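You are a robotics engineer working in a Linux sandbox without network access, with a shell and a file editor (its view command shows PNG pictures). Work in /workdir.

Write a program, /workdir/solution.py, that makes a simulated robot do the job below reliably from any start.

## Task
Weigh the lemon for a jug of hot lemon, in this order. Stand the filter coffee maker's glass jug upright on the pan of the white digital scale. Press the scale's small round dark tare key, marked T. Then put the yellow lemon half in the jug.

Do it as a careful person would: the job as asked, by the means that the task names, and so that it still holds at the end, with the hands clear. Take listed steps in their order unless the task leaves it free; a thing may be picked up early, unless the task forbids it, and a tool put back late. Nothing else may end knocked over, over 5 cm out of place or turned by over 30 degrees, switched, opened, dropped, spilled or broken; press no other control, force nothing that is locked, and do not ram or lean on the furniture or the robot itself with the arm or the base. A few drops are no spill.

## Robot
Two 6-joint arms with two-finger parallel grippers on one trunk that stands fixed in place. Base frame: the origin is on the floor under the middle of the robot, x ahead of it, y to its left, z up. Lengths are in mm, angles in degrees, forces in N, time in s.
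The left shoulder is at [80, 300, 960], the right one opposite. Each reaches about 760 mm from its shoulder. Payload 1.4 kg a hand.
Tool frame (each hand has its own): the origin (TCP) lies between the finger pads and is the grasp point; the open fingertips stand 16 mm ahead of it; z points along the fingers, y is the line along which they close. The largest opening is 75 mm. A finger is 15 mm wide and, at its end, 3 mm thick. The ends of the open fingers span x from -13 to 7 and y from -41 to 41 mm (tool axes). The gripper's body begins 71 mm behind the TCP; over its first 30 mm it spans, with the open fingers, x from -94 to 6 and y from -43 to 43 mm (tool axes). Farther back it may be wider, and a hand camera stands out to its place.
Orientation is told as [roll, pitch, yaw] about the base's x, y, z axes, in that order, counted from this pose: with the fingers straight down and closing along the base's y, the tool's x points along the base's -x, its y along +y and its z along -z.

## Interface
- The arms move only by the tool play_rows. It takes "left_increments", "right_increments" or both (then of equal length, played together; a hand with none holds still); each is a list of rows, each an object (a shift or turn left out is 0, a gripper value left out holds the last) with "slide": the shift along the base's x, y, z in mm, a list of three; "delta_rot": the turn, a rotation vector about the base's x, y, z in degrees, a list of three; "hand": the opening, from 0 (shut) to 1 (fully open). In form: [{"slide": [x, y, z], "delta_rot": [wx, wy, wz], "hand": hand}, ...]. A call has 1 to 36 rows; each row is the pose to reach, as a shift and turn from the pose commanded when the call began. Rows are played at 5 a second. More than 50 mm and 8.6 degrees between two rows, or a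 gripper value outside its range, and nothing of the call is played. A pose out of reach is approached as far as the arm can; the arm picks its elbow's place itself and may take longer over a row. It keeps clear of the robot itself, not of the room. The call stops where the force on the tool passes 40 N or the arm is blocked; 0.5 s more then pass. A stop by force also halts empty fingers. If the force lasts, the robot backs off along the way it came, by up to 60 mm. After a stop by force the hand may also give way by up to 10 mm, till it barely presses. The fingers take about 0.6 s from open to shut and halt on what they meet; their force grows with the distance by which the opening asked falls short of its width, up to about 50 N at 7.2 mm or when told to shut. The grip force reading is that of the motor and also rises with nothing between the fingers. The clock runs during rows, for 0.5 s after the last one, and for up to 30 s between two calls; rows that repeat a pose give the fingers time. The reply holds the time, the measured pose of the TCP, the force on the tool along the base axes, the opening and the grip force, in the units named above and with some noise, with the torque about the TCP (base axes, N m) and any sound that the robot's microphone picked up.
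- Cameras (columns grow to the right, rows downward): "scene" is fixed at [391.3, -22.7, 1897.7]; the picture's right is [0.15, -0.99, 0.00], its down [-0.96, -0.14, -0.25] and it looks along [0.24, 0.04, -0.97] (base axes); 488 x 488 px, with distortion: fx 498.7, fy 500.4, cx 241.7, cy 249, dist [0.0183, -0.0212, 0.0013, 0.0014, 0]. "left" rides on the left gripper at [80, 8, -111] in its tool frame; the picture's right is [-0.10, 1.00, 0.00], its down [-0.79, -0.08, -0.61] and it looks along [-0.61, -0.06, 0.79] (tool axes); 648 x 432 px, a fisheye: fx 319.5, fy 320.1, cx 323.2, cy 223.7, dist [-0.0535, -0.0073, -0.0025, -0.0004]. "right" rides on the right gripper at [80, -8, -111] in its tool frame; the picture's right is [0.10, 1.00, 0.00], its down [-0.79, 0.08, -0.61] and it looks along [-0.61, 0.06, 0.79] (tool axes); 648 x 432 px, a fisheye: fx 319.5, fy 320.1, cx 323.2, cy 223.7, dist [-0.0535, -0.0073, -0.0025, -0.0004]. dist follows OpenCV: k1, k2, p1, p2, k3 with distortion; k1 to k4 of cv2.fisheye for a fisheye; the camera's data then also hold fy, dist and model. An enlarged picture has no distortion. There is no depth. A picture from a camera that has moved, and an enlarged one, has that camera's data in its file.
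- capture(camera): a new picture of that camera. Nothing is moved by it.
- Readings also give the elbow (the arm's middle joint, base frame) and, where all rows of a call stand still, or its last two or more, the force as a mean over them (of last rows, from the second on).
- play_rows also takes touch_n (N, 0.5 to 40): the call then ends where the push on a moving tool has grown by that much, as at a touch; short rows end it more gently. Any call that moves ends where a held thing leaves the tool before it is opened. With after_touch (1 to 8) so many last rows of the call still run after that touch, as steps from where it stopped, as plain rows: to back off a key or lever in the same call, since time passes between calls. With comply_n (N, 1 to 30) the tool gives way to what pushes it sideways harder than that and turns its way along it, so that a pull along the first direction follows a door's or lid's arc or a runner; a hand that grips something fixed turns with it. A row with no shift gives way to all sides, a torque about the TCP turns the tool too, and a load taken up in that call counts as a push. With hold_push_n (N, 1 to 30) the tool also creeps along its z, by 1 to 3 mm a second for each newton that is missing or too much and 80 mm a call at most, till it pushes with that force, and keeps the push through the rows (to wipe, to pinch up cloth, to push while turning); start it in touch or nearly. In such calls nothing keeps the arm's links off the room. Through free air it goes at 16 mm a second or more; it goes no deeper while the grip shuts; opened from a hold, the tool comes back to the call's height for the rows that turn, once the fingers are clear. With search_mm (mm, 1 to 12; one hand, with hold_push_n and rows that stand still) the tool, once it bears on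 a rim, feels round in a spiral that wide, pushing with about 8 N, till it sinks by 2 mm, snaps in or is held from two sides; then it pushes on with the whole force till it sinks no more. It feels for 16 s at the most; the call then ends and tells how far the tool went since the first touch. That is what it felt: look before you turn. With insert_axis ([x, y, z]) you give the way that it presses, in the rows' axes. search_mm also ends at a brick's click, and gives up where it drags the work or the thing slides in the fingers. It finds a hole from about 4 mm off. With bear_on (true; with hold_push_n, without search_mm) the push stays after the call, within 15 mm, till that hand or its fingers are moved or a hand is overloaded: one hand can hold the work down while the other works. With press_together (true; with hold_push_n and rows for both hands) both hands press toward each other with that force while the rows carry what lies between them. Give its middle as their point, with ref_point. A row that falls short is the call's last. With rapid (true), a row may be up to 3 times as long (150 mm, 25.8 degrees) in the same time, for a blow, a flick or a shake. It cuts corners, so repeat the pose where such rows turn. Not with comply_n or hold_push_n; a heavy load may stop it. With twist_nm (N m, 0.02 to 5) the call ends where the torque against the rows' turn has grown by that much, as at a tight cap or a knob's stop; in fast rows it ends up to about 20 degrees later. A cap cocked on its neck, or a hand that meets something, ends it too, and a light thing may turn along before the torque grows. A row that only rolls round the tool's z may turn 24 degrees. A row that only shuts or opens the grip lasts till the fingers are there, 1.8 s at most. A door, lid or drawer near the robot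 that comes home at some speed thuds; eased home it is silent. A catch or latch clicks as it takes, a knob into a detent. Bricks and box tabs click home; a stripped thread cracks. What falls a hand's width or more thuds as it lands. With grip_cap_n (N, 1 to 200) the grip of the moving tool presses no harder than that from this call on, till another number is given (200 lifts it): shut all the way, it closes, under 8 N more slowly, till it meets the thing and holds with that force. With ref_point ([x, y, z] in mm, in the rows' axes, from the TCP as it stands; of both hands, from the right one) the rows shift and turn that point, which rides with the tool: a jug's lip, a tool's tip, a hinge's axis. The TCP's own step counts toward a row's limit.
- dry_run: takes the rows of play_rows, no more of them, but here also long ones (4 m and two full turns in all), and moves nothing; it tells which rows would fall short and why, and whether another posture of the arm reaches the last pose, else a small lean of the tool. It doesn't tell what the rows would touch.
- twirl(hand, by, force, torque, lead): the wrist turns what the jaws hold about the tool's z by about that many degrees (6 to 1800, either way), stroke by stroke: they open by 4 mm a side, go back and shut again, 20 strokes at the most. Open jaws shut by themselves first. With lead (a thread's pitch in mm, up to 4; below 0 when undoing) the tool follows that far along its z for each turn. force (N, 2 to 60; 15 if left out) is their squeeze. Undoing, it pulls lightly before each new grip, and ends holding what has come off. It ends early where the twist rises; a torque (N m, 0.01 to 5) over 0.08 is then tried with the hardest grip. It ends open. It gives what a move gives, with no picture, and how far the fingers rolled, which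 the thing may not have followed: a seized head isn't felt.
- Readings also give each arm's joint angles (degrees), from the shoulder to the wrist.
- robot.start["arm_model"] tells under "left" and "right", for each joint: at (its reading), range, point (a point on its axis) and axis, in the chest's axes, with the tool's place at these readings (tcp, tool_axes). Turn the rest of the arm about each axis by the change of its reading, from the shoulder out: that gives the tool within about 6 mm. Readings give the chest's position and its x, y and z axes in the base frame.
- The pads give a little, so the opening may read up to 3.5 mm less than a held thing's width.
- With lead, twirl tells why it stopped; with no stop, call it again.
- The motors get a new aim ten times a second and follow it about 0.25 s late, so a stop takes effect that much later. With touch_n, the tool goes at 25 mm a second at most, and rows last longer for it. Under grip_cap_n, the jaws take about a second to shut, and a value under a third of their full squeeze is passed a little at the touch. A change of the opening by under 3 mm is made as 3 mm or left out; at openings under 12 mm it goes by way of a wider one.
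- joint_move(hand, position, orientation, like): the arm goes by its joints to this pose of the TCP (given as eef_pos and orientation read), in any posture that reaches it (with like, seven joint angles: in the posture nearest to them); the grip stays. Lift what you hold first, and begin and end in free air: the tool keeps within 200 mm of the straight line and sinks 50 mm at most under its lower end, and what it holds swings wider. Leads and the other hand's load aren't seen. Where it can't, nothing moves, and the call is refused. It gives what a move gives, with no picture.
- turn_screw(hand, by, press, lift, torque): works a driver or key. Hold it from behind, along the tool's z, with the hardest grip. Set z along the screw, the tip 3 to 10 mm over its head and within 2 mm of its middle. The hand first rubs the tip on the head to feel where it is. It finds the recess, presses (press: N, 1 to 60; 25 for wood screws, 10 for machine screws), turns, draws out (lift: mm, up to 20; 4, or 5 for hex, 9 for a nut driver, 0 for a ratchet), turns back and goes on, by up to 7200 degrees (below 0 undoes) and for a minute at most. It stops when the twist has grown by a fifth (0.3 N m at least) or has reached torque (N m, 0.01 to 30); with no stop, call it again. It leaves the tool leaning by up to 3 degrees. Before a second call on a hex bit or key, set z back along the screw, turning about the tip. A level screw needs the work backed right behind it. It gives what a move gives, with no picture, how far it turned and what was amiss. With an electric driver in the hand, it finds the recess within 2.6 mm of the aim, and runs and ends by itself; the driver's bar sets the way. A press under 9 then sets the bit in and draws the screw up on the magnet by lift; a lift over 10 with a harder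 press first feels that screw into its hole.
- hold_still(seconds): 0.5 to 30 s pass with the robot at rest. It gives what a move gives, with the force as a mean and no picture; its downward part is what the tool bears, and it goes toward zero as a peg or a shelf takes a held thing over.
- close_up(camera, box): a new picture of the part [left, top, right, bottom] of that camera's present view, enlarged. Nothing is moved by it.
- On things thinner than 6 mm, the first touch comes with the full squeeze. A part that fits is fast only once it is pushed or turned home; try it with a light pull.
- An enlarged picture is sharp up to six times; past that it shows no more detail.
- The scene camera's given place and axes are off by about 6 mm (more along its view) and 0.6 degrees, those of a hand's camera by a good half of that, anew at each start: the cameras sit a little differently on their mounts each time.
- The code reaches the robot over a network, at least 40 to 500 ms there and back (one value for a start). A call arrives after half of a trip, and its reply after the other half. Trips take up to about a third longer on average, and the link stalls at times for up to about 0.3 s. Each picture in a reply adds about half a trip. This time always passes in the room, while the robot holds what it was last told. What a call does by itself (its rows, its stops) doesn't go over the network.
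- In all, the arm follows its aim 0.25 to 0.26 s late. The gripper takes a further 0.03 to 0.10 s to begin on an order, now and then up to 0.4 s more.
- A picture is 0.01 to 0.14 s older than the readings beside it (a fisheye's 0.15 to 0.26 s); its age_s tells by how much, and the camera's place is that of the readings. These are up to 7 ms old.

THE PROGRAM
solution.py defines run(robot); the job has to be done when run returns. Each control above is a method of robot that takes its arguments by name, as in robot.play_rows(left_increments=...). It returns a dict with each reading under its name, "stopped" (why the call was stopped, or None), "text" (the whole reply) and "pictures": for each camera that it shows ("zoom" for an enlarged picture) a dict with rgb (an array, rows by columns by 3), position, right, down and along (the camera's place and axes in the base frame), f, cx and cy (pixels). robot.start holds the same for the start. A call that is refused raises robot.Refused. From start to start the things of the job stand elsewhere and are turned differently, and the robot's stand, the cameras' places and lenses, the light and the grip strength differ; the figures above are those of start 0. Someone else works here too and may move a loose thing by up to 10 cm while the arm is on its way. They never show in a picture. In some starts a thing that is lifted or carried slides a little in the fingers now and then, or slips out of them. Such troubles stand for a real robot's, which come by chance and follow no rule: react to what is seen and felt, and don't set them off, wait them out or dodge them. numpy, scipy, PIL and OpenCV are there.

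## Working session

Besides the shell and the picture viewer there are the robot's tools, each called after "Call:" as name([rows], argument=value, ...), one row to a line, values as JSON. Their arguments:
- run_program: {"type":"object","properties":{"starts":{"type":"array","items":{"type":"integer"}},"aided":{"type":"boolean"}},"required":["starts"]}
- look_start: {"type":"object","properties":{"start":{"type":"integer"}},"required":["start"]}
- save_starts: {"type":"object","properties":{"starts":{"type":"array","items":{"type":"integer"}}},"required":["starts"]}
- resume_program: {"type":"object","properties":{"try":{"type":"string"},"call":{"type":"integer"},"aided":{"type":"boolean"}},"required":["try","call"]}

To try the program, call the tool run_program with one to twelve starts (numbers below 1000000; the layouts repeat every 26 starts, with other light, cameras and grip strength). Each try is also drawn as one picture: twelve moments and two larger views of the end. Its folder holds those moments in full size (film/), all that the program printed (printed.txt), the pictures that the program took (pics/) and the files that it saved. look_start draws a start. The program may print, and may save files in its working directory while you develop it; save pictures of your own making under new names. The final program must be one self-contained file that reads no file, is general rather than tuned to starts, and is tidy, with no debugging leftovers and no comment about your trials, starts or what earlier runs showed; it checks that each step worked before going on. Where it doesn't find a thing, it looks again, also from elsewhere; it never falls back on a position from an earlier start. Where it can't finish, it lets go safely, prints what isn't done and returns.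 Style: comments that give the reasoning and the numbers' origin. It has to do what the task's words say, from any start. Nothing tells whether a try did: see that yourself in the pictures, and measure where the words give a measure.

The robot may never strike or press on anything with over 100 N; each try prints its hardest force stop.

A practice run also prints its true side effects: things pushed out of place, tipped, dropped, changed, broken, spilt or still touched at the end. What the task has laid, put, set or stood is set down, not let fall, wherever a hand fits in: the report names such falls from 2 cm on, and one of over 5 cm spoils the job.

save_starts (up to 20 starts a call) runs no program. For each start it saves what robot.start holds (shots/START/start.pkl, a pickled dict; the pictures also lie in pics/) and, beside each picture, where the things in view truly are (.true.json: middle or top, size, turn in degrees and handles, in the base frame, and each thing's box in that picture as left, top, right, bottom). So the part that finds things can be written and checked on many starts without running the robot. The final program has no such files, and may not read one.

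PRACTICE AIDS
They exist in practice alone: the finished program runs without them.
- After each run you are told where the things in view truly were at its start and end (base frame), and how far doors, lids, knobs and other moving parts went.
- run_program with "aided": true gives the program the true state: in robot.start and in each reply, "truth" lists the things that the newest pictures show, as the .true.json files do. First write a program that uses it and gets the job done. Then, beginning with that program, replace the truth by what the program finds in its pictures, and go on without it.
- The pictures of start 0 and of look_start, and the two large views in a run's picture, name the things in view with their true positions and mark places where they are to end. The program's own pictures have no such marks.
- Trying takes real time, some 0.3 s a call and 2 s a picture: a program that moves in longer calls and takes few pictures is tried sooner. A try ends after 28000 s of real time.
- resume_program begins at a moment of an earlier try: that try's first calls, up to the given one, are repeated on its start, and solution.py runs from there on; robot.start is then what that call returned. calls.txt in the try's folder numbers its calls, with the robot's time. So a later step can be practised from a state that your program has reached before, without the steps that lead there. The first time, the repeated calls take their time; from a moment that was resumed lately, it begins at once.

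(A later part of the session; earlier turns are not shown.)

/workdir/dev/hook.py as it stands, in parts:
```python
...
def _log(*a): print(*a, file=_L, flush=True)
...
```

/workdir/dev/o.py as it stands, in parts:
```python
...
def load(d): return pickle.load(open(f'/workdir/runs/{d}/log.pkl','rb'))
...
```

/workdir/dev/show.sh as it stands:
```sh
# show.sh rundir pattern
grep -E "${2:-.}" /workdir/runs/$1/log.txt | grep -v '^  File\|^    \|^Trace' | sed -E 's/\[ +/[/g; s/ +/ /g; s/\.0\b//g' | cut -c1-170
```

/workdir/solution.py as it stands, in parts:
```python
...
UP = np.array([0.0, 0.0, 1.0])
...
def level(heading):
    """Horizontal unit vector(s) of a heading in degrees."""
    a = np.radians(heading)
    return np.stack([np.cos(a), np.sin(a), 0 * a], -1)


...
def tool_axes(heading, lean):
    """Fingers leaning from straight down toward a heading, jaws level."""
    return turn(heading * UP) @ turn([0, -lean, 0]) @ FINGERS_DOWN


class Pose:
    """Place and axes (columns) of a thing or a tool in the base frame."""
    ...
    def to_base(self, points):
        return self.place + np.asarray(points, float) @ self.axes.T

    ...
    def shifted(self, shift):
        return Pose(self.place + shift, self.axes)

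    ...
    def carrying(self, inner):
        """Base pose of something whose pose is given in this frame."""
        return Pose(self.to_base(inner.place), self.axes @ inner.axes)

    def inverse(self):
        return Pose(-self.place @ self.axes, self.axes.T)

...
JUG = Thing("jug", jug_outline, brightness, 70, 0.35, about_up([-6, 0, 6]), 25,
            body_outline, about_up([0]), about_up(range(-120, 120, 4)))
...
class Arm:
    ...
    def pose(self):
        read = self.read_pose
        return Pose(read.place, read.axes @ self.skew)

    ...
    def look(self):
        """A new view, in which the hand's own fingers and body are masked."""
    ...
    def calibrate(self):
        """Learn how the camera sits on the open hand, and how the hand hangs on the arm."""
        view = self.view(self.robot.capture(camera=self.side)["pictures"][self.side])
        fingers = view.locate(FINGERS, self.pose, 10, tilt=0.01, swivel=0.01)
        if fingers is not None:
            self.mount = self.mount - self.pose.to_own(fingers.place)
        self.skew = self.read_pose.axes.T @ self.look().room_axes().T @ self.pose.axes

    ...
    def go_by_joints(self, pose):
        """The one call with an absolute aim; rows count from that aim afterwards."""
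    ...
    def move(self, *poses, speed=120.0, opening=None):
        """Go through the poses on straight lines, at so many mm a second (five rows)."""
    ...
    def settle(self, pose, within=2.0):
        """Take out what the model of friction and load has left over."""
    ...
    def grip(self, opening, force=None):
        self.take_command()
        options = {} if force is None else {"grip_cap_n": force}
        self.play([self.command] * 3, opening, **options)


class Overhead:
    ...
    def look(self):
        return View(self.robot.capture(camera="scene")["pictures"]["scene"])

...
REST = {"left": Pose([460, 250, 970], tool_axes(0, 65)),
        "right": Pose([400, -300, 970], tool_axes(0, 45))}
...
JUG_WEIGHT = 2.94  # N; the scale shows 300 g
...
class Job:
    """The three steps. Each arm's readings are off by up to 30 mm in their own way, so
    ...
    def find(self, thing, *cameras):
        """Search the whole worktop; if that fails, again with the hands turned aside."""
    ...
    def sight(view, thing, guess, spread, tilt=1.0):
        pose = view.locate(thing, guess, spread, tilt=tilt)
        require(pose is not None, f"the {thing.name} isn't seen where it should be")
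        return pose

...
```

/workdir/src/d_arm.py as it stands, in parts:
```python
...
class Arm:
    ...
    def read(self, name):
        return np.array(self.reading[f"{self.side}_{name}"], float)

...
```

Call:
resume_program(try="014_start0", call=28, aided=true)

```text
start 0: the program ran to its end; ended at 269 s after 172 calls; force stops 0; side effects: none; picture: runs/016_start0/film.png
truly, at the start (base frame, mm): coffee jug middle [740.0, 251.0, 892.0], turned -168.0 degrees; kitchen scale pan top [678.0, -48.0, 808.0], turned -90.0 degrees; kitchen scale tare button middle [574.0, -103.0, 809.0], slid to -0.0 (shut 0.0, open 2.0); lemon half middle [717.0, -300.0, 803.0], turned 47.0 degrees; corner cupboard second drawer middle [643.0, -250.0, 678.0], slid to 0.0 (shut 0.0, open 266.0); coffee maker switch middle [714.0, 336.0, 814.0], turned to 0.0 degrees (shut 0.0, open 50.0); corner cupboard first drawer middle [643.0, 150.0, 678.0], slid to 0.0 (shut 0.0, open 266.0); kitchen scale middle [660.0, -48.0, 799.0], turned -90.0 degrees; coffee filter cone middle [764.0, 256.0, 1023.0], turned -148.0 degrees; filter coffee maker middle [789.0, 216.0, 944.0], turned -148.0 degrees
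truly, at the end (base frame, mm): coffee jug middle [562.0, 252.0, 854.0], turned 156.0 degrees; kitchen scale pan top [678.0, -48.0, 808.0], turned -90.0 degrees; kitchen scale tare button middle [574.0, -103.0, 809.0], slid to -0.0 (shut 0.0, open 2.0); lemon half middle [717.0, -300.0, 803.0], turned 47.0 degrees; coffee maker switch middle [714.0, 336.0, 814.0], turned to 0.0 degrees (shut 0.0, open 50.0); corner cupboard first drawer middle [643.0, 150.0, 678.0], slid to 0.0 (shut 0.0, open 266.0); filter coffee maker middle [789.0, 216.0, 944.0], turned -148.0 degrees; coffee filter cone middle [764.0, 256.0, 1023.0], turned -148.0 degrees; kitchen scale middle [660.0, -48.0, 799.0], turned -90.0 degrees; corner cupboard second drawer middle [643.0, -250.0, 678.0], slid to 0.0 (shut 0.0, open 266.0)
truly, parts that move: kitchen scale tare button slides from 0 (shut) to 2 (open) mm: -0 at the start, -0 to -0 on the way, -0 at the end; corner cupboard second drawer slides from 0 (shut) to 266 (open) mm: 0 at the start, 0 to 0 on the way, 0 at the end; coffee maker switch turns from 0 (shut) to 50 (open) degrees: 0 at the start, 0 to 0 on the way, 0 at the end; corner cupboard first drawer slides from 0 (shut) to 266 (open) mm: 0 at the start, 0 to 0 on the way, 0 at the end
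```

```bash
cd /workdir; grep -E '>>|STOP|SETB|heard' runs/016_start0/log.txt
```

```text
>> grip 78 72 70 [12.8, 0, (50.2, 0), (30.7, 0), (30.7, 0), (25.9, 1), (20.8, 2), (16.2, 6)]
>> grip 80 60 70 [12.8, 2, (49.7, 2), (30.7, 6)]
>> grip 76 84 75 [13.1, 0, (49.4, 0), (31.1, 7)]
>> grip 73 96 80 [14.1, 9]
>> grip 73 104 82 [15.0, 8]
>> grip 90 72 70 [14.4, 4, (50.4, 4), (31.0, 6), (30.7, 6), (25.9, 6), (20.3, 6), (14.5, 8)]
>> grip 100 72 70 [15.4, 1, (50.1, 1), (31.1, 6)]
>> grip 78 72 55 [12.2, 0, (50.3, 0), (30.7, 0), (31.6, 0), (25.7, 0), (20.5, 0), (15.3, 0), (14.9, 0)]
>> grip 78 72 70 [12.8, 0, (50.2, 0), (30.6, 0), (30.7, 0), (25.2, 0), (20.7, 1), (15.6, 6)]
```

```bash
cd /workdir; cat > dev/x4.py <<'E'


def run(robot):
    job = Job(robot); a = job.left
    a.go_by_joints(REST['left']); a.calibrate()
    job.jug = job.find(JUG, a); home = None
    def tilt():
        robot.capture(camera='left'); t = _T['coffee jug']; return t['tilt'], round(t['centre'][2] - a.pose.place[2])
    for r, z, lean in GRIPS:
        G = Pose([-r, 0, z], tool_axes(0, lean))
        for back, up, spread in [(80, 15, 50), (30, 0, 15)]:
            a.move(job.jug.carrying(G.shifted([-back, 0, up])), speed=80)
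            job.jug = job.sight(a.look(), JUG, job.jug, spread)
        a.move(job.jug.carrying(G), speed=40); a.settle(job.jug.carrying(G)); a.grip(0, force=200)
        p = a.pose; held = p.inverse().carrying(job.jug); o = [a.opening, tilt()]
        a.load = -JUG_WEIGHT * UP, held.to_base([-8, 0, 60])
        if home is None:
            home = -140 * level(job.jug.heading)
            a.move(p.shifted(7 * UP), speed=30); a.move(p.shifted(7 * UP + home), speed=60); o.append(tilt())
            p = p.shifted(home - 38 * UP); job.jug = job.jug.shifted(home - 38 * UP)
        a.move(p.shifted(22 * UP), speed=30); o.append(tilt())
        for i in range(6):
            if o[-1][0] > 5: break
            a.move(p.shifted([0, -80 * ((i + 1) % 2), 22]), speed=80); o.append(tilt())
        _log('>> grip', r, z, lean, o)
        a.move(p.shifted(15 * UP), speed=60)
        a.load = None; a.grip(0, force=8); a.move(p.shifted(5 * UP), speed=30); a.grip(75)
GRIPS = (78, 72, 55), (78, 72, 70), (78, 72, 62), (78, 72, 55)
E
cat src/*.py dev/x4.py dev/hook.py > solution.py
```

```text
(no output)
```

Call:
run_program(starts=[0,1,2,3,6], aided=true)

```text
start 0: the program ran to its end; ended at 151 s after 108 calls; force stops 0; side effects: none; picture: runs/017_start0/film.png
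truly, at the start (base frame, mm): coffee jug middle [740.0, 251.0, 892.0], turned -168.0 degrees; kitchen scale pan top [678.0, -48.0, 808.0], turned -90.0 degrees; kitchen scale tare button middle [574.0, -103.0, 809.0], slid to -0.0 (shut 0.0, open 2.0); lemon half middle [717.0, -300.0, 803.0], turned 47.0 degrees; corner cupboard second drawer middle [643.0, -250.0, 678.0], slid to 0.0 (shut 0.0, open 266.0); coffee maker switch middle [714.0, 336.0, 814.0], turned to 0.0 degrees (shut 0.0, open 50.0); corner cupboard first drawer middle [643.0, 150.0, 678.0], slid to 0.0 (shut 0.0, open 266.0); kitchen scale middle [660.0, -48.0, 799.0], turned -90.0 degrees; coffee filter cone middle [764.0, 256.0, 1023.0], turned -148.0 degrees; filter coffee maker middle [789.0, 216.0, 944.0], turned -148.0 degrees
truly, at the end (base frame, mm): coffee jug middle [588.0, 227.0, 854.0], turned -170.0 degrees; kitchen scale pan top [678.0, -48.0, 808.0], turned -90.0 degrees; kitchen scale tare button middle [574.0, -103.0, 809.0], slid to -0.0 (shut 0.0, open 2.0); lemon half middle [717.0, -300.0, 803.0], turned 47.0 degrees; coffee maker switch middle [715.0, 336.0, 814.0], turned to 0.0 degrees (shut 0.0, open 50.0); corner cupboard first drawer middle [643.0, 150.0, 678.0], slid to 0.0 (shut 0.0, open 266.0); filter coffee maker middle [789.0, 216.0, 944.0], turned -148.0 degrees; coffee filter cone middle [764.0, 256.0, 1023.0], turned -148.0 degrees; kitchen scale middle [660.0, -48.0, 799.0], turned -90.0 degrees; corner cupboard second drawer middle [643.0, -250.0, 678.0], slid to 0.0 (shut 0.0, open 266.0); filter coffee maker cord middle [907.0, 16.0, 817.0]; mug middle [783.0, 247.0, 1228.0], turned -170.0 degrees
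truly, parts that move: kitchen scale tare button slides from 0 (shut) to 2 (open) mm: -0 at the start, -0 to -0 on the way, -0 at the end; corner cupboard second drawer slides from 0 (shut) to 266 (open) mm: 0 at the start, 0 to 0 on the way, 0 at the end; coffee maker switch turns from 0 (shut) to 50 (open) degrees: 0 at the start, 0 to 0 on the way, 0 at the end; corner cupboard first drawer slides from 0 (shut) to 266 (open) mm: 0 at the start, 0 to 0 on the way, 0 at the end

start 1: the program ran to its end; ended at 158 s after 108 calls; force stops 0; side effects: none; picture: runs/017_start1/film.png
truly, at the start (base frame, mm): coffee jug middle [740.0, 251.0, 892.0], turned -168.0 degrees; kitchen scale pan top [606.0, -100.0, 808.0], turned -90.0 degrees; kitchen scale tare button middle [502.0, -155.0, 809.0], slid to -0.0 (shut 0.0, open 2.0); lemon half middle [563.0, -288.0, 803.0], turned -143.0 degrees; kitchen scale middle [588.0, -100.0, 799.0], turned -90.0 degrees; corner cupboard second drawer middle [643.0, -250.0, 678.0], slid to 0.0 (shut 0.0, open 266.0); coffee maker switch middle [714.0, 336.0, 814.0], turned to 0.0 degrees (shut 0.0, open 50.0); corner cupboard first drawer middle [643.0, 150.0, 678.0], slid to 0.0 (shut 0.0, open 266.0); coffee filter cone middle [764.0, 256.0, 1023.0], turned -148.0 degrees; filter coffee maker middle [789.0, 216.0, 944.0], turned -148.0 degrees
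truly, at the end (base frame, mm): coffee jug middle [583.0, 226.0, 854.0], turned -172.0 degrees; kitchen scale pan top [606.0, -100.0, 808.0], turned -90.0 degrees; kitchen scale tare button middle [502.0, -155.0, 809.0], slid to -0.0 (shut 0.0, open 2.0); lemon half middle [563.0, -288.0, 803.0], turned -143.0 degrees; coffee maker switch middle [715.0, 336.0, 814.0], turned to 0.0 degrees (shut 0.0, open 50.0); corner cupboard first drawer middle [643.0, 150.0, 678.0], slid to 0.0 (shut 0.0, open 266.0); filter coffee maker middle [789.0, 216.0, 944.0], turned -148.0 degrees; coffee filter cone middle [764.0, 256.0, 1023.0], turned -148.0 degrees; kitchen scale middle [588.0, -100.0, 799.0], turned -90.0 degrees; corner cupboard second drawer middle [643.0, -250.0, 678.0], slid to 0.0 (shut 0.0, open 266.0); filter coffee maker cord middle [907.0, 16.0, 817.0]; mug middle [783.0, 247.0, 1228.0], turned -170.0 degrees
truly, parts that move: kitchen scale tare button slides from 0 (shut) to 2 (open) mm: -0 at the start, -0 to -0 on the way, -0 at the end; corner cupboard second drawer slides from 0 (shut) to 266 (open) mm: 0 at the start, 0 to 0 on the way, 0 at the end; coffee maker switch turns from 0 (shut) to 50 (open) degrees: 0 at the start, 0 to 0 on the way, 0 at the end; corner cupboard first drawer slides from 0 (shut) to 266 (open) mm: 0 at the start, 0 to 0 on the way, 0 at the end

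start 2: the program ran to its end; ended at 151 s after 108 calls; force stops 0; side effects: none; picture: runs/017_start2/film.png
truly, at the start (base frame, mm): coffee jug middle [740.0, 251.0, 892.0], turned -168.0 degrees; kitchen scale pan top [678.0, -147.0, 808.0], turned -90.0 degrees; kitchen scale tare button middle [574.0, -202.0, 809.0], slid to -0.0 (shut 0.0, open 2.0); lemon half middle [644.0, -383.0, 803.0], turned -22.0 degrees; kitchen scale middle [660.0, -147.0, 799.0], turned -90.0 degrees; corner cupboard second drawer middle [643.0, -250.0, 678.0], slid to 0.0 (shut 0.0, open 266.0); coffee maker switch middle [714.0, 336.0, 814.0], turned to 0.0 degrees (shut 0.0, open 50.0); corner cupboard first drawer middle [643.0, 150.0, 678.0], slid to 0.0 (shut 0.0, open 266.0); coffee filter cone middle [764.0, 256.0, 1023.0], turned -148.0 degrees; filter coffee maker middle [789.0, 216.0, 944.0], turned -148.0 degrees
truly, at the end (base frame, mm): coffee jug middle [582.0, 226.0, 854.0], turned -170.0 degrees; kitchen scale pan top [678.0, -147.0, 808.0], turned -90.0 degrees; kitchen scale tare button middle [574.0, -202.0, 809.0], slid to -0.0 (shut 0.0, open 2.0); lemon half middle [644.0, -383.0, 803.0], turned -22.0 degrees; coffee maker switch middle [714.0, 336.0, 814.0], turned to 0.0 degrees (shut 0.0, open 50.0); corner cupboard first drawer middle [643.0, 150.0, 678.0], slid to 0.0 (shut 0.0, open 266.0); filter coffee maker middle [789.0, 216.0, 944.0], turned -148.0 degrees; coffee filter cone middle [764.0, 256.0, 1023.0], turned -148.0 degrees; kitchen scale middle [660.0, -147.0, 799.0], turned -90.0 degrees; corner cupboard second drawer middle [643.0, -250.0, 678.0], slid to 0.0 (shut 0.0, open 266.0); filter coffee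 maker cord middle [907.0, 16.0, 817.0]; mug middle [783.0, 247.0, 1228.0], turned -170.0 degrees
truly, parts that move: kitchen scale tare button slides from 0 (shut) to 2 (open) mm: -0 at the start, -0 to -0 on the way, -0 at the end; corner cupboard second drawer slides from 0 (shut) to 266 (open) mm: 0 at the start, 0 to 0 on the way, 0 at the end; coffee maker switch turns from 0 (shut) to 50 (open) degrees: 0 at the start, 0 to 0 on the way, 0 at the end; corner cupboard first drawer slides from 0 (shut) to 266 (open) mm: 0 at the start, 0 to 0 on the way, 0 at the end

start 3: the program ran to its end; ended at 66 s after 49 calls; force stops 0; side effects: none; picture: runs/017_start3/film.png
truly, at the start (base frame, mm): coffee jug middle [690.0, 251.0, 892.0], turned -168.0 degrees; kitchen scale pan top [628.0, -190.0, 808.0], turned -90.0 degrees; kitchen scale tare button middle [524.0, -245.0, 809.0], slid to -0.0 (shut 0.0, open 2.0); lemon half middle [710.0, -395.0, 803.0], turned 178.0 degrees; kitchen scale middle [610.0, -190.0, 799.0], turned -90.0 degrees; coffee maker switch middle [664.0, 336.0, 814.0], turned to 0.0 degrees (shut 0.0, open 50.0); corner cupboard second drawer middle [593.0, -250.0, 678.0], slid to 0.0 (shut 0.0, open 266.0); corner cupboard first drawer middle [593.0, 150.0, 678.0], slid to 0.0 (shut 0.0, open 266.0); coffee filter cone middle [714.0, 256.0, 1023.0], turned -148.0 degrees; filter coffee maker middle [739.0, 216.0, 944.0], turned -148.0 degrees
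truly, at the end (base frame, mm): coffee jug middle [554.0, 214.0, 854.0], turned -167.0 degrees; kitchen scale pan top [628.0, -190.0, 808.0], turned -90.0 degrees; kitchen scale tare button middle [524.0, -245.0, 809.0], slid to -0.0 (shut 0.0, open 2.0); lemon half middle [710.0, -395.0, 803.0], turned 178.0 degrees; coffee maker switch middle [664.0, 336.0, 814.0], turned to 0.0 degrees (shut 0.0, open 50.0); corner cupboard first drawer middle [593.0, 150.0, 678.0], slid to 0.0 (shut 0.0, open 266.0); filter coffee maker middle [739.0, 216.0, 944.0], turned -148.0 degrees; kitchen scale middle [610.0, -190.0, 799.0], turned -90.0 degrees; coffee filter cone middle [714.0, 256.0, 1023.0], turned -148.0 degrees; corner cupboard second drawer middle [593.0, -250.0, 678.0], slid to 0.0 (shut 0.0, open 266.0); filter coffee maker cord middle [857.0, 16.0, 817.0]; mug middle [733.0, 247.0, 1228.0], turned -170.0 degrees; mug middle [733.0, 132.0, 1228.0], turned -170.0 degrees
truly, parts that move: kitchen scale tare button slides from 0 (shut) to 2 (open) mm: -0 at the start, -0 to -0 on the way, -0 at the end; coffee maker switch turns from 0 (shut) to 50 (open) degrees: 0 at the start, 0 to 0 on the way, 0 at the end; corner cupboard second drawer slides from 0 (shut) to 266 (open) mm: 0 at the start, 0 to 0 on the way, 0 at the end; corner cupboard first drawer slides from 0 (shut) to 266 (open) mm: 0 at the start, 0 to 0 on the way, 0 at the end
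EXC Setback('a pose was out of reach')

start 6: the program ran to its end; ended at 24 s after 17 calls; force stops 0; side effects: coffee jug is still touched; picture: runs/017_start6/film.png
truly, at the start (base frame, mm): coffee jug middle [790.0, 251.0, 892.0], turned -168.0 degrees; kitchen scale pan top [698.0, -100.0, 808.0], turned -90.0 degrees; kitchen scale tare button middle [594.0, -155.0, 809.0], slid to -0.0 (shut 0.0, open 2.0); lemon half middle [603.0, -258.0, 803.0], turned -89.0 degrees; kitchen scale middle [680.0, -100.0, 799.0], turned -90.0 degrees; corner cupboard second drawer middle [693.0, -250.0, 678.0], slid to 0.0 (shut 0.0, open 266.0); coffee maker switch middle [764.0, 336.0, 814.0], turned to 0.0 degrees (shut 0.0, open 50.0); corner cupboard first drawer middle [693.0, 150.0, 678.0], slid to 0.0 (shut 0.0, open 266.0); coffee filter cone middle [814.0, 256.0, 1023.0], turned -148.0 degrees
truly, at the end (base frame, mm): coffee jug middle [630.0, 238.0, 860.0], turned -172.0 degrees; kitchen scale pan top [698.0, -100.0, 808.0], turned -90.0 degrees; kitchen scale tare button middle [594.0, -155.0, 809.0], slid to -0.0 (shut 0.0, open 2.0); lemon half middle [603.0, -258.0, 803.0], turned -89.0 degrees; corner cupboard first drawer middle [693.0, 150.0, 678.0], slid to 0.0 (shut 0.0, open 266.0); coffee maker switch middle [765.0, 336.0, 814.0], turned to 0.0 degrees (shut 0.0, open 50.0); filter coffee maker middle [839.0, 216.0, 944.0], turned -148.0 degrees; kitchen scale middle [680.0, -100.0, 799.0], turned -90.0 degrees; coffee filter cone middle [814.0, 256.0, 1023.0], turned -148.0 degrees; corner cupboard second drawer middle [693.0, -250.0, 678.0], slid to 0.0 (shut 0.0, open 266.0)
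truly, parts that move: kitchen scale tare button slides from 0 (shut) to 2 (open) mm: -0 at the start, -0 to -0 on the way, -0 at the end; corner cupboard second drawer slides from 0 (shut) to 266 (open) mm: 0 at the start, 0 to 0 on the way, 0 at the end; coffee maker switch turns from 0 (shut) to 50 (open) degrees: 0 at the start, 0 to 0 on the way, 0 at the end; corner cupboard first drawer slides from 0 (shut) to 266 (open) mm: 0 at the start, 0 to 0 on the way, 0 at the end
EXC Setback('stopped in row 13 (left hand): the arm was blocked; the commanded pose is now the measured one')
```

```bash
cd /workdir; for d in runs/017_*; do echo $d; grep -E '>>|STOP|SETB|heard' $d/log.txt | sed 's/, /,/g'; done
```

```text
runs/017_start0
>> grip 78 72 55 [12.2,(0,-22),(1,-23),(1,-20),(1,-21),(1,-23),(1,-21),(1,-23),(1,-21),(1,-23)]
>> grip 78 72 70 [12.8,(0,-21),(1,-24),(1,-22),(1,-24),(1,-23),(1,-24),(1,-22),(1,-24)]
>> grip 78 72 62 [12.5,(0,-19),(0,-21),(0,-20),(1,-21),(1,-20),(1,-21),(1,-20),(1,-22)]
>> grip 78 72 55 [12.2,(0,-18),(0,-20),(0,-19),(0,-22),(0,-19),(2,-23),(2,-21),(2,-23)]
runs/017_start1
>> grip 78 72 55 [12.2,(0,-20),(1,-21),(0,-19),(1,-20),(1,-21),(1,-21),(1,-21),(1,-21),(1,-21)]
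>> grip 78 72 70 [12.6,(0,-18),(0,-21),(1,-21),(1,-22),(0,-20),(1,-21),(0,-20),(1,-20)]
>> grip 78 72 62 [12.4,(0,-18),(0,-21),(0,-20),(1,-22),(1,-20),(1,-21),(1,-21),(1,-21)]
>> grip 78 72 55 [12.2,(0,-19),(0,-20),(0,-20),(1,-21),(0,-20),(0,-21),(0,-20),(1,-20)]
runs/017_start2
>> grip 78 72 55 [12.2,(0,-5),(1,-6),(0,-5),(1,-7),(1,-7),(1,-7),(1,-7),(1,-8),(1,-7)]
>> grip 78 72 70 [12.4,(0,-1),(0,-3),(1,-4),(1,-3),(1,-4),(1,-3),(1,-5),(1,-3)]
>> grip 78 72 62 [12.4,(0,-3),(1,-4),(1,-6),(1,-5),(1,-6),(1,-4),(1,-6),(1,-5)]
>> grip 78 72 55 [12.2,(0,-4),(0,-5),(1,-6),(1,-6),(1,-7),(1,-5),(1,-6),(1,-6)]
runs/017_start3
>> grip 78 72 55 [12.2,(0,-18),(3,-22),(2,-19),(2,-19),(3,-22),(2,-18),(3,-22),(2,-18),(6,-25)]
>> grip 78 72 70 [12.5,(0,-20),(1,-21),(9,-45)]
SETBACK a pose was out of reach
runs/017_start6
  STOP stopped in row 13 (left hand): the arm was blocked; the commanded pose is now the measured one
SETBACK stopped in row 13 (left hand): the arm was blocked; the commanded pose is now the measured one
```

```bash
cd /workdir; sh dev/show.sh 017_start6 | tail -12; sh dev/show.sh 017_start3 | tail -12; ls runs/017_start6/film; python - <<'E'
import cv2,glob,numpy as np
f=sorted(glob.glob('/workdir/runs/017_start6/film/*.png'))
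im=cv2.imread('/workdir/runs/017_start6/film.png'); cv2.imwrite('/workdir/dev/b.png',im[400:])
E
```

```text
l move #6 t9.1 [659.6 221.6 905.6] h 11 err [-0.3 -1.5 -0.4] [0.1 0.1 -0.3] F [-5.7 1.7 -0.4] g 75 0
 see #7 v2 jug 0.56 [820.8 257.3 819.9] h 11.1 tilt 1.3 true [814. 256.1] z [828, 956] h 12 tilt 0 
l move #8 t11.4 [714.2 236.2 892. ] h 11 err [0.8 0.6 2.4] [-0.3 -0.2 0.2] F [-10. 1.5 0.4] g 75 0
 see #9 v3 jug 0.55 [822.7 260.1 819. ] h 11 tilt 1.8 true [814. 256.1] z [828, 956] h 12 tilt 0 
l move #10 t13.7 [728.3 246.1 854.9] h 12 err [-15.7 1.7 -33.6] [0.6 4.2 -0.1] F [-0.1 0.4 3.2] g 75 0.1
l settle #13 t17 [716.3 246.4 803.9] h 14 err [-27.7 2. -84.6] [1.3 9. -0.1] F [5.8 -0.1 -0.6] g 75 0.1
l grip #14 t18.7 [720.4 245.2 821.5] h 13 0 F [-0.3 0. 2.7] g 7.8 57.5
l move #16 t20.3 [723.1 244.4 822.1] h 13 err [2.7 -0.8 -6.4] [-0.1 -0.9 0. ] F [0.5 -0.5 -2.2] g 8 58.3
 STOP stopped in row 13 (left hand): the arm was blocked; the commanded pose is now the measured one
SETBACK stopped in row 13 (left hand): the arm was blocked; the commanded pose is now the measured one
l move #17 t24.1 [579.1 220.8 835.2] h 14 err [-3.9 2.4 6.7] [0.5 -1.8 0.8] F [-7.7 2. -1.9] g 8.2 57.9
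<run_path>.Setback: stopped in row 13 (left hand): the arm was blocked; the commanded pose is now the measured one
l settle #39 t51.4 [486.5 204.1 873.3] h 12 err [0.5 0.3 1.1] [-0.2 0.2 0.1] F [1.2 -1.5 -2.4] g 75 0.1
l grip #40 t53.3 [486.5 203.9 873.5] h 12 0 F [-0.1 -0.4 -0.1] g 12.5 50.2
l move #42 t55.4 [486.3 203.8 895. ] h 11 err [-0.2 -0.1 -0.5] [-0.3 -0.1 -0.1] F [0. -0.6 -6.9] g 12.5 50
l move #44 t57.6 [492.8 123.8 909.9] h 12 err [6.3 -0.1 14.4] [-1.4 -2.9 1.3] F [-1.3 2.8 -1.1] g 14.2 50.1
>> grip 78 72 70 [12.5, (0, -20), (1, -21), (9, -45)]
l move #46 t60.3 [497.3 195.2 910.7] h 10 err [10.8 -8.7 22.2] [-2.3 -4.7 -0.4] F [2.6 -2.7 -2.9] g 14 49.8
l grip #47 t61.6 [496.4 195.4 910.1] h 10 0 F [1.9 -3. -1.6] g 14.5 9.8
l move #48 t63.8 [490. 196.9 890.3] h 10 err [3.5 -7. 11.8] [-0.9 -2.1 -1.2] F [-5. -0.1 5.5] g 14.5 10.9
 49 left hand out of reach, approached as far as the arm can: row 1 (row 1: the arm can't take that pose from this posture; short by 0 mm and 4 degrees)
SETBACK a pose was out of reach
l grip #49 t65.5 [490. 195.9 891.1] h 10 75 F [-0.9 -0.1 -0.6] g 75 0
<run_path>.Setback: a pose was out of reach
00_0s.png
01_0s.png
02_9s.png
03_9s.png
04_9s.png
05_15s.png
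06_15s.png
07_20s.png
08_20s.png
09_20s.png
10_24s.png
11_24s.png
```

View /workdir/dev/b.png

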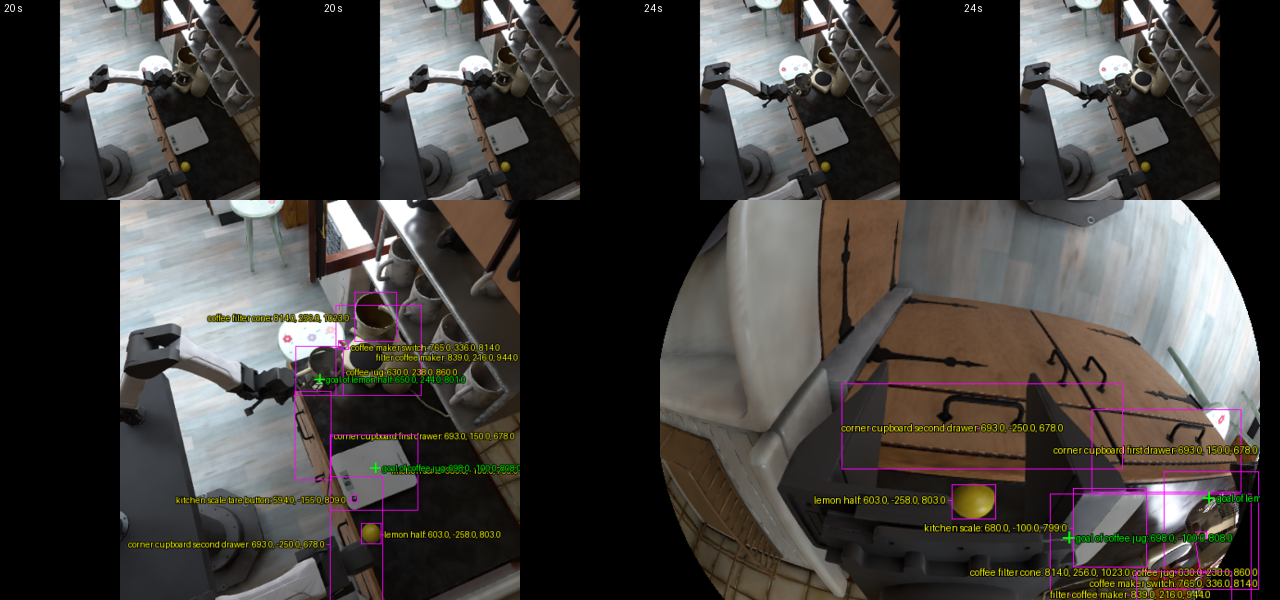

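```bash
cd /workdir; cat > dev/j.py <<'E'
exec(open('/workdir/dev/o.py').read())
st,V,M=load(sys.argv[1])
if len(sys.argv)>3: print(st['arm_model']['left']['range'])
for m in M[int(sys.argv[2]):]: print(m[0][0],m[1][:6],'at',m[3],'cmd',m[4],'trail',m[5], m[6] is not None)
E
python dev/j.py 017_start6 -6 r; python dev/j.py 017_start3 -7
```

```text
[[-148.0, 173.0], [-88.0, 118.0], [0.0, 0.0], [2.0, 175.0], [-88.0, 88.0], [2.0, 178.0], [-118.0, 118.0]]
l move at [ 10.9  45.6  69.3  17.3 107.2  17.8] cmd [ 10.9  46.4  68.6  17.6 107.5  18.2] trail [ 0.2  0.8 -0.7  0.4  0.3  0.2] False
l move at [  8.6  61.1  44.9  24.4 106.1  16.3] cmd [  8.5  62.1  44.4  24.7 106.   15.9] trail [-0.2  0.9 -0.8  0.4 -0.3 -0.2] False
l move at [  7.4  79.5  15.   39.9 105.3  15.1] cmd [  7.2  81.2  15.5  41.2 104.9  14.8] trail [-0.2  1.  -0.8  0.4 -0.3 -0.2] False
l settle at [  7.5  82.4  17.7  38.8 105.4  15.2] cmd [  7.6  83.6  15.5  41.8 104.9  15.4] trail [ 0.2  1.  -0.8  0.4 -0.3  0.2] False
l grip at [  7.6  80.8  17.8  38.6 105.3  15.4] cmd [  7.6  83.6  15.5  41.8 104.9  15.4] trail [ 0.2  1.  -0.8  0.4 -0.3  0.2] False
l move at [  7.6  79.9  20.   36.5 105.4  15.5] cmd [  7.8  81.   15.5  37.7 105.9  15.7] trail [ 0.2  0.9 -0.8  0.4 -0.3  0.2] True
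l settle at [ 23.4  19.5 142.1 -49.7 122.8  13.7] cmd [ 23.2  18.7 141.9 -49.8 122.5  13.8] trail [-0.2 -0.6 -0.5  0.4 -0.3  0.2] False
l grip at [ 23.4  19.5 142.1 -49.6 122.7  13.6] cmd [ 23.2  18.7 141.9 -49.8 122.5  13.8] trail [-0.2 -0.6 -0.5  0.4 -0.3  0.2] False
l move at [ 23.3  14.5 141.2 -43.9 122.4  13.7] cmd [ 23.2  12.9 139.7 -47.3 123.2  13.8] trail [-0.2 -0.6 -0.5  0.4 -0.3  0.2] True
l move at [ 35.4  20.  130.  -37.3 135.2  19.8] cmd [ 35.7  20.1 129.2 -38.3 135.2  20.1] trail [ 0.2  0.6 -0.5  0.4  0.3  0.2] True
l move at [ 23.8  15.3 140.5 -48.9 122.6  13.8] cmd [ 23.2  14.5 141.1 -50.1 123.2  13.3] trail [-0.2 -0.6  0.5 -0.4 -0.3 -0.2] True
l grip at [ 23.8  15.3 140.8 -49.2 122.5  13.8] cmd [ 23.2  14.5 141.1 -50.1 123.2  13.3] trail [-0.2 -0.6  0.5 -0.4 -0.3 -0.2] False
l move at [ 23.9  17.3 141.8 -49.6 122.   13.3] cmd [ 23.2  18.9 142.4 -47.8 123.   13.3] trail [-0.2  0.6  0.5  0.4  0.3 -0.2] False
```

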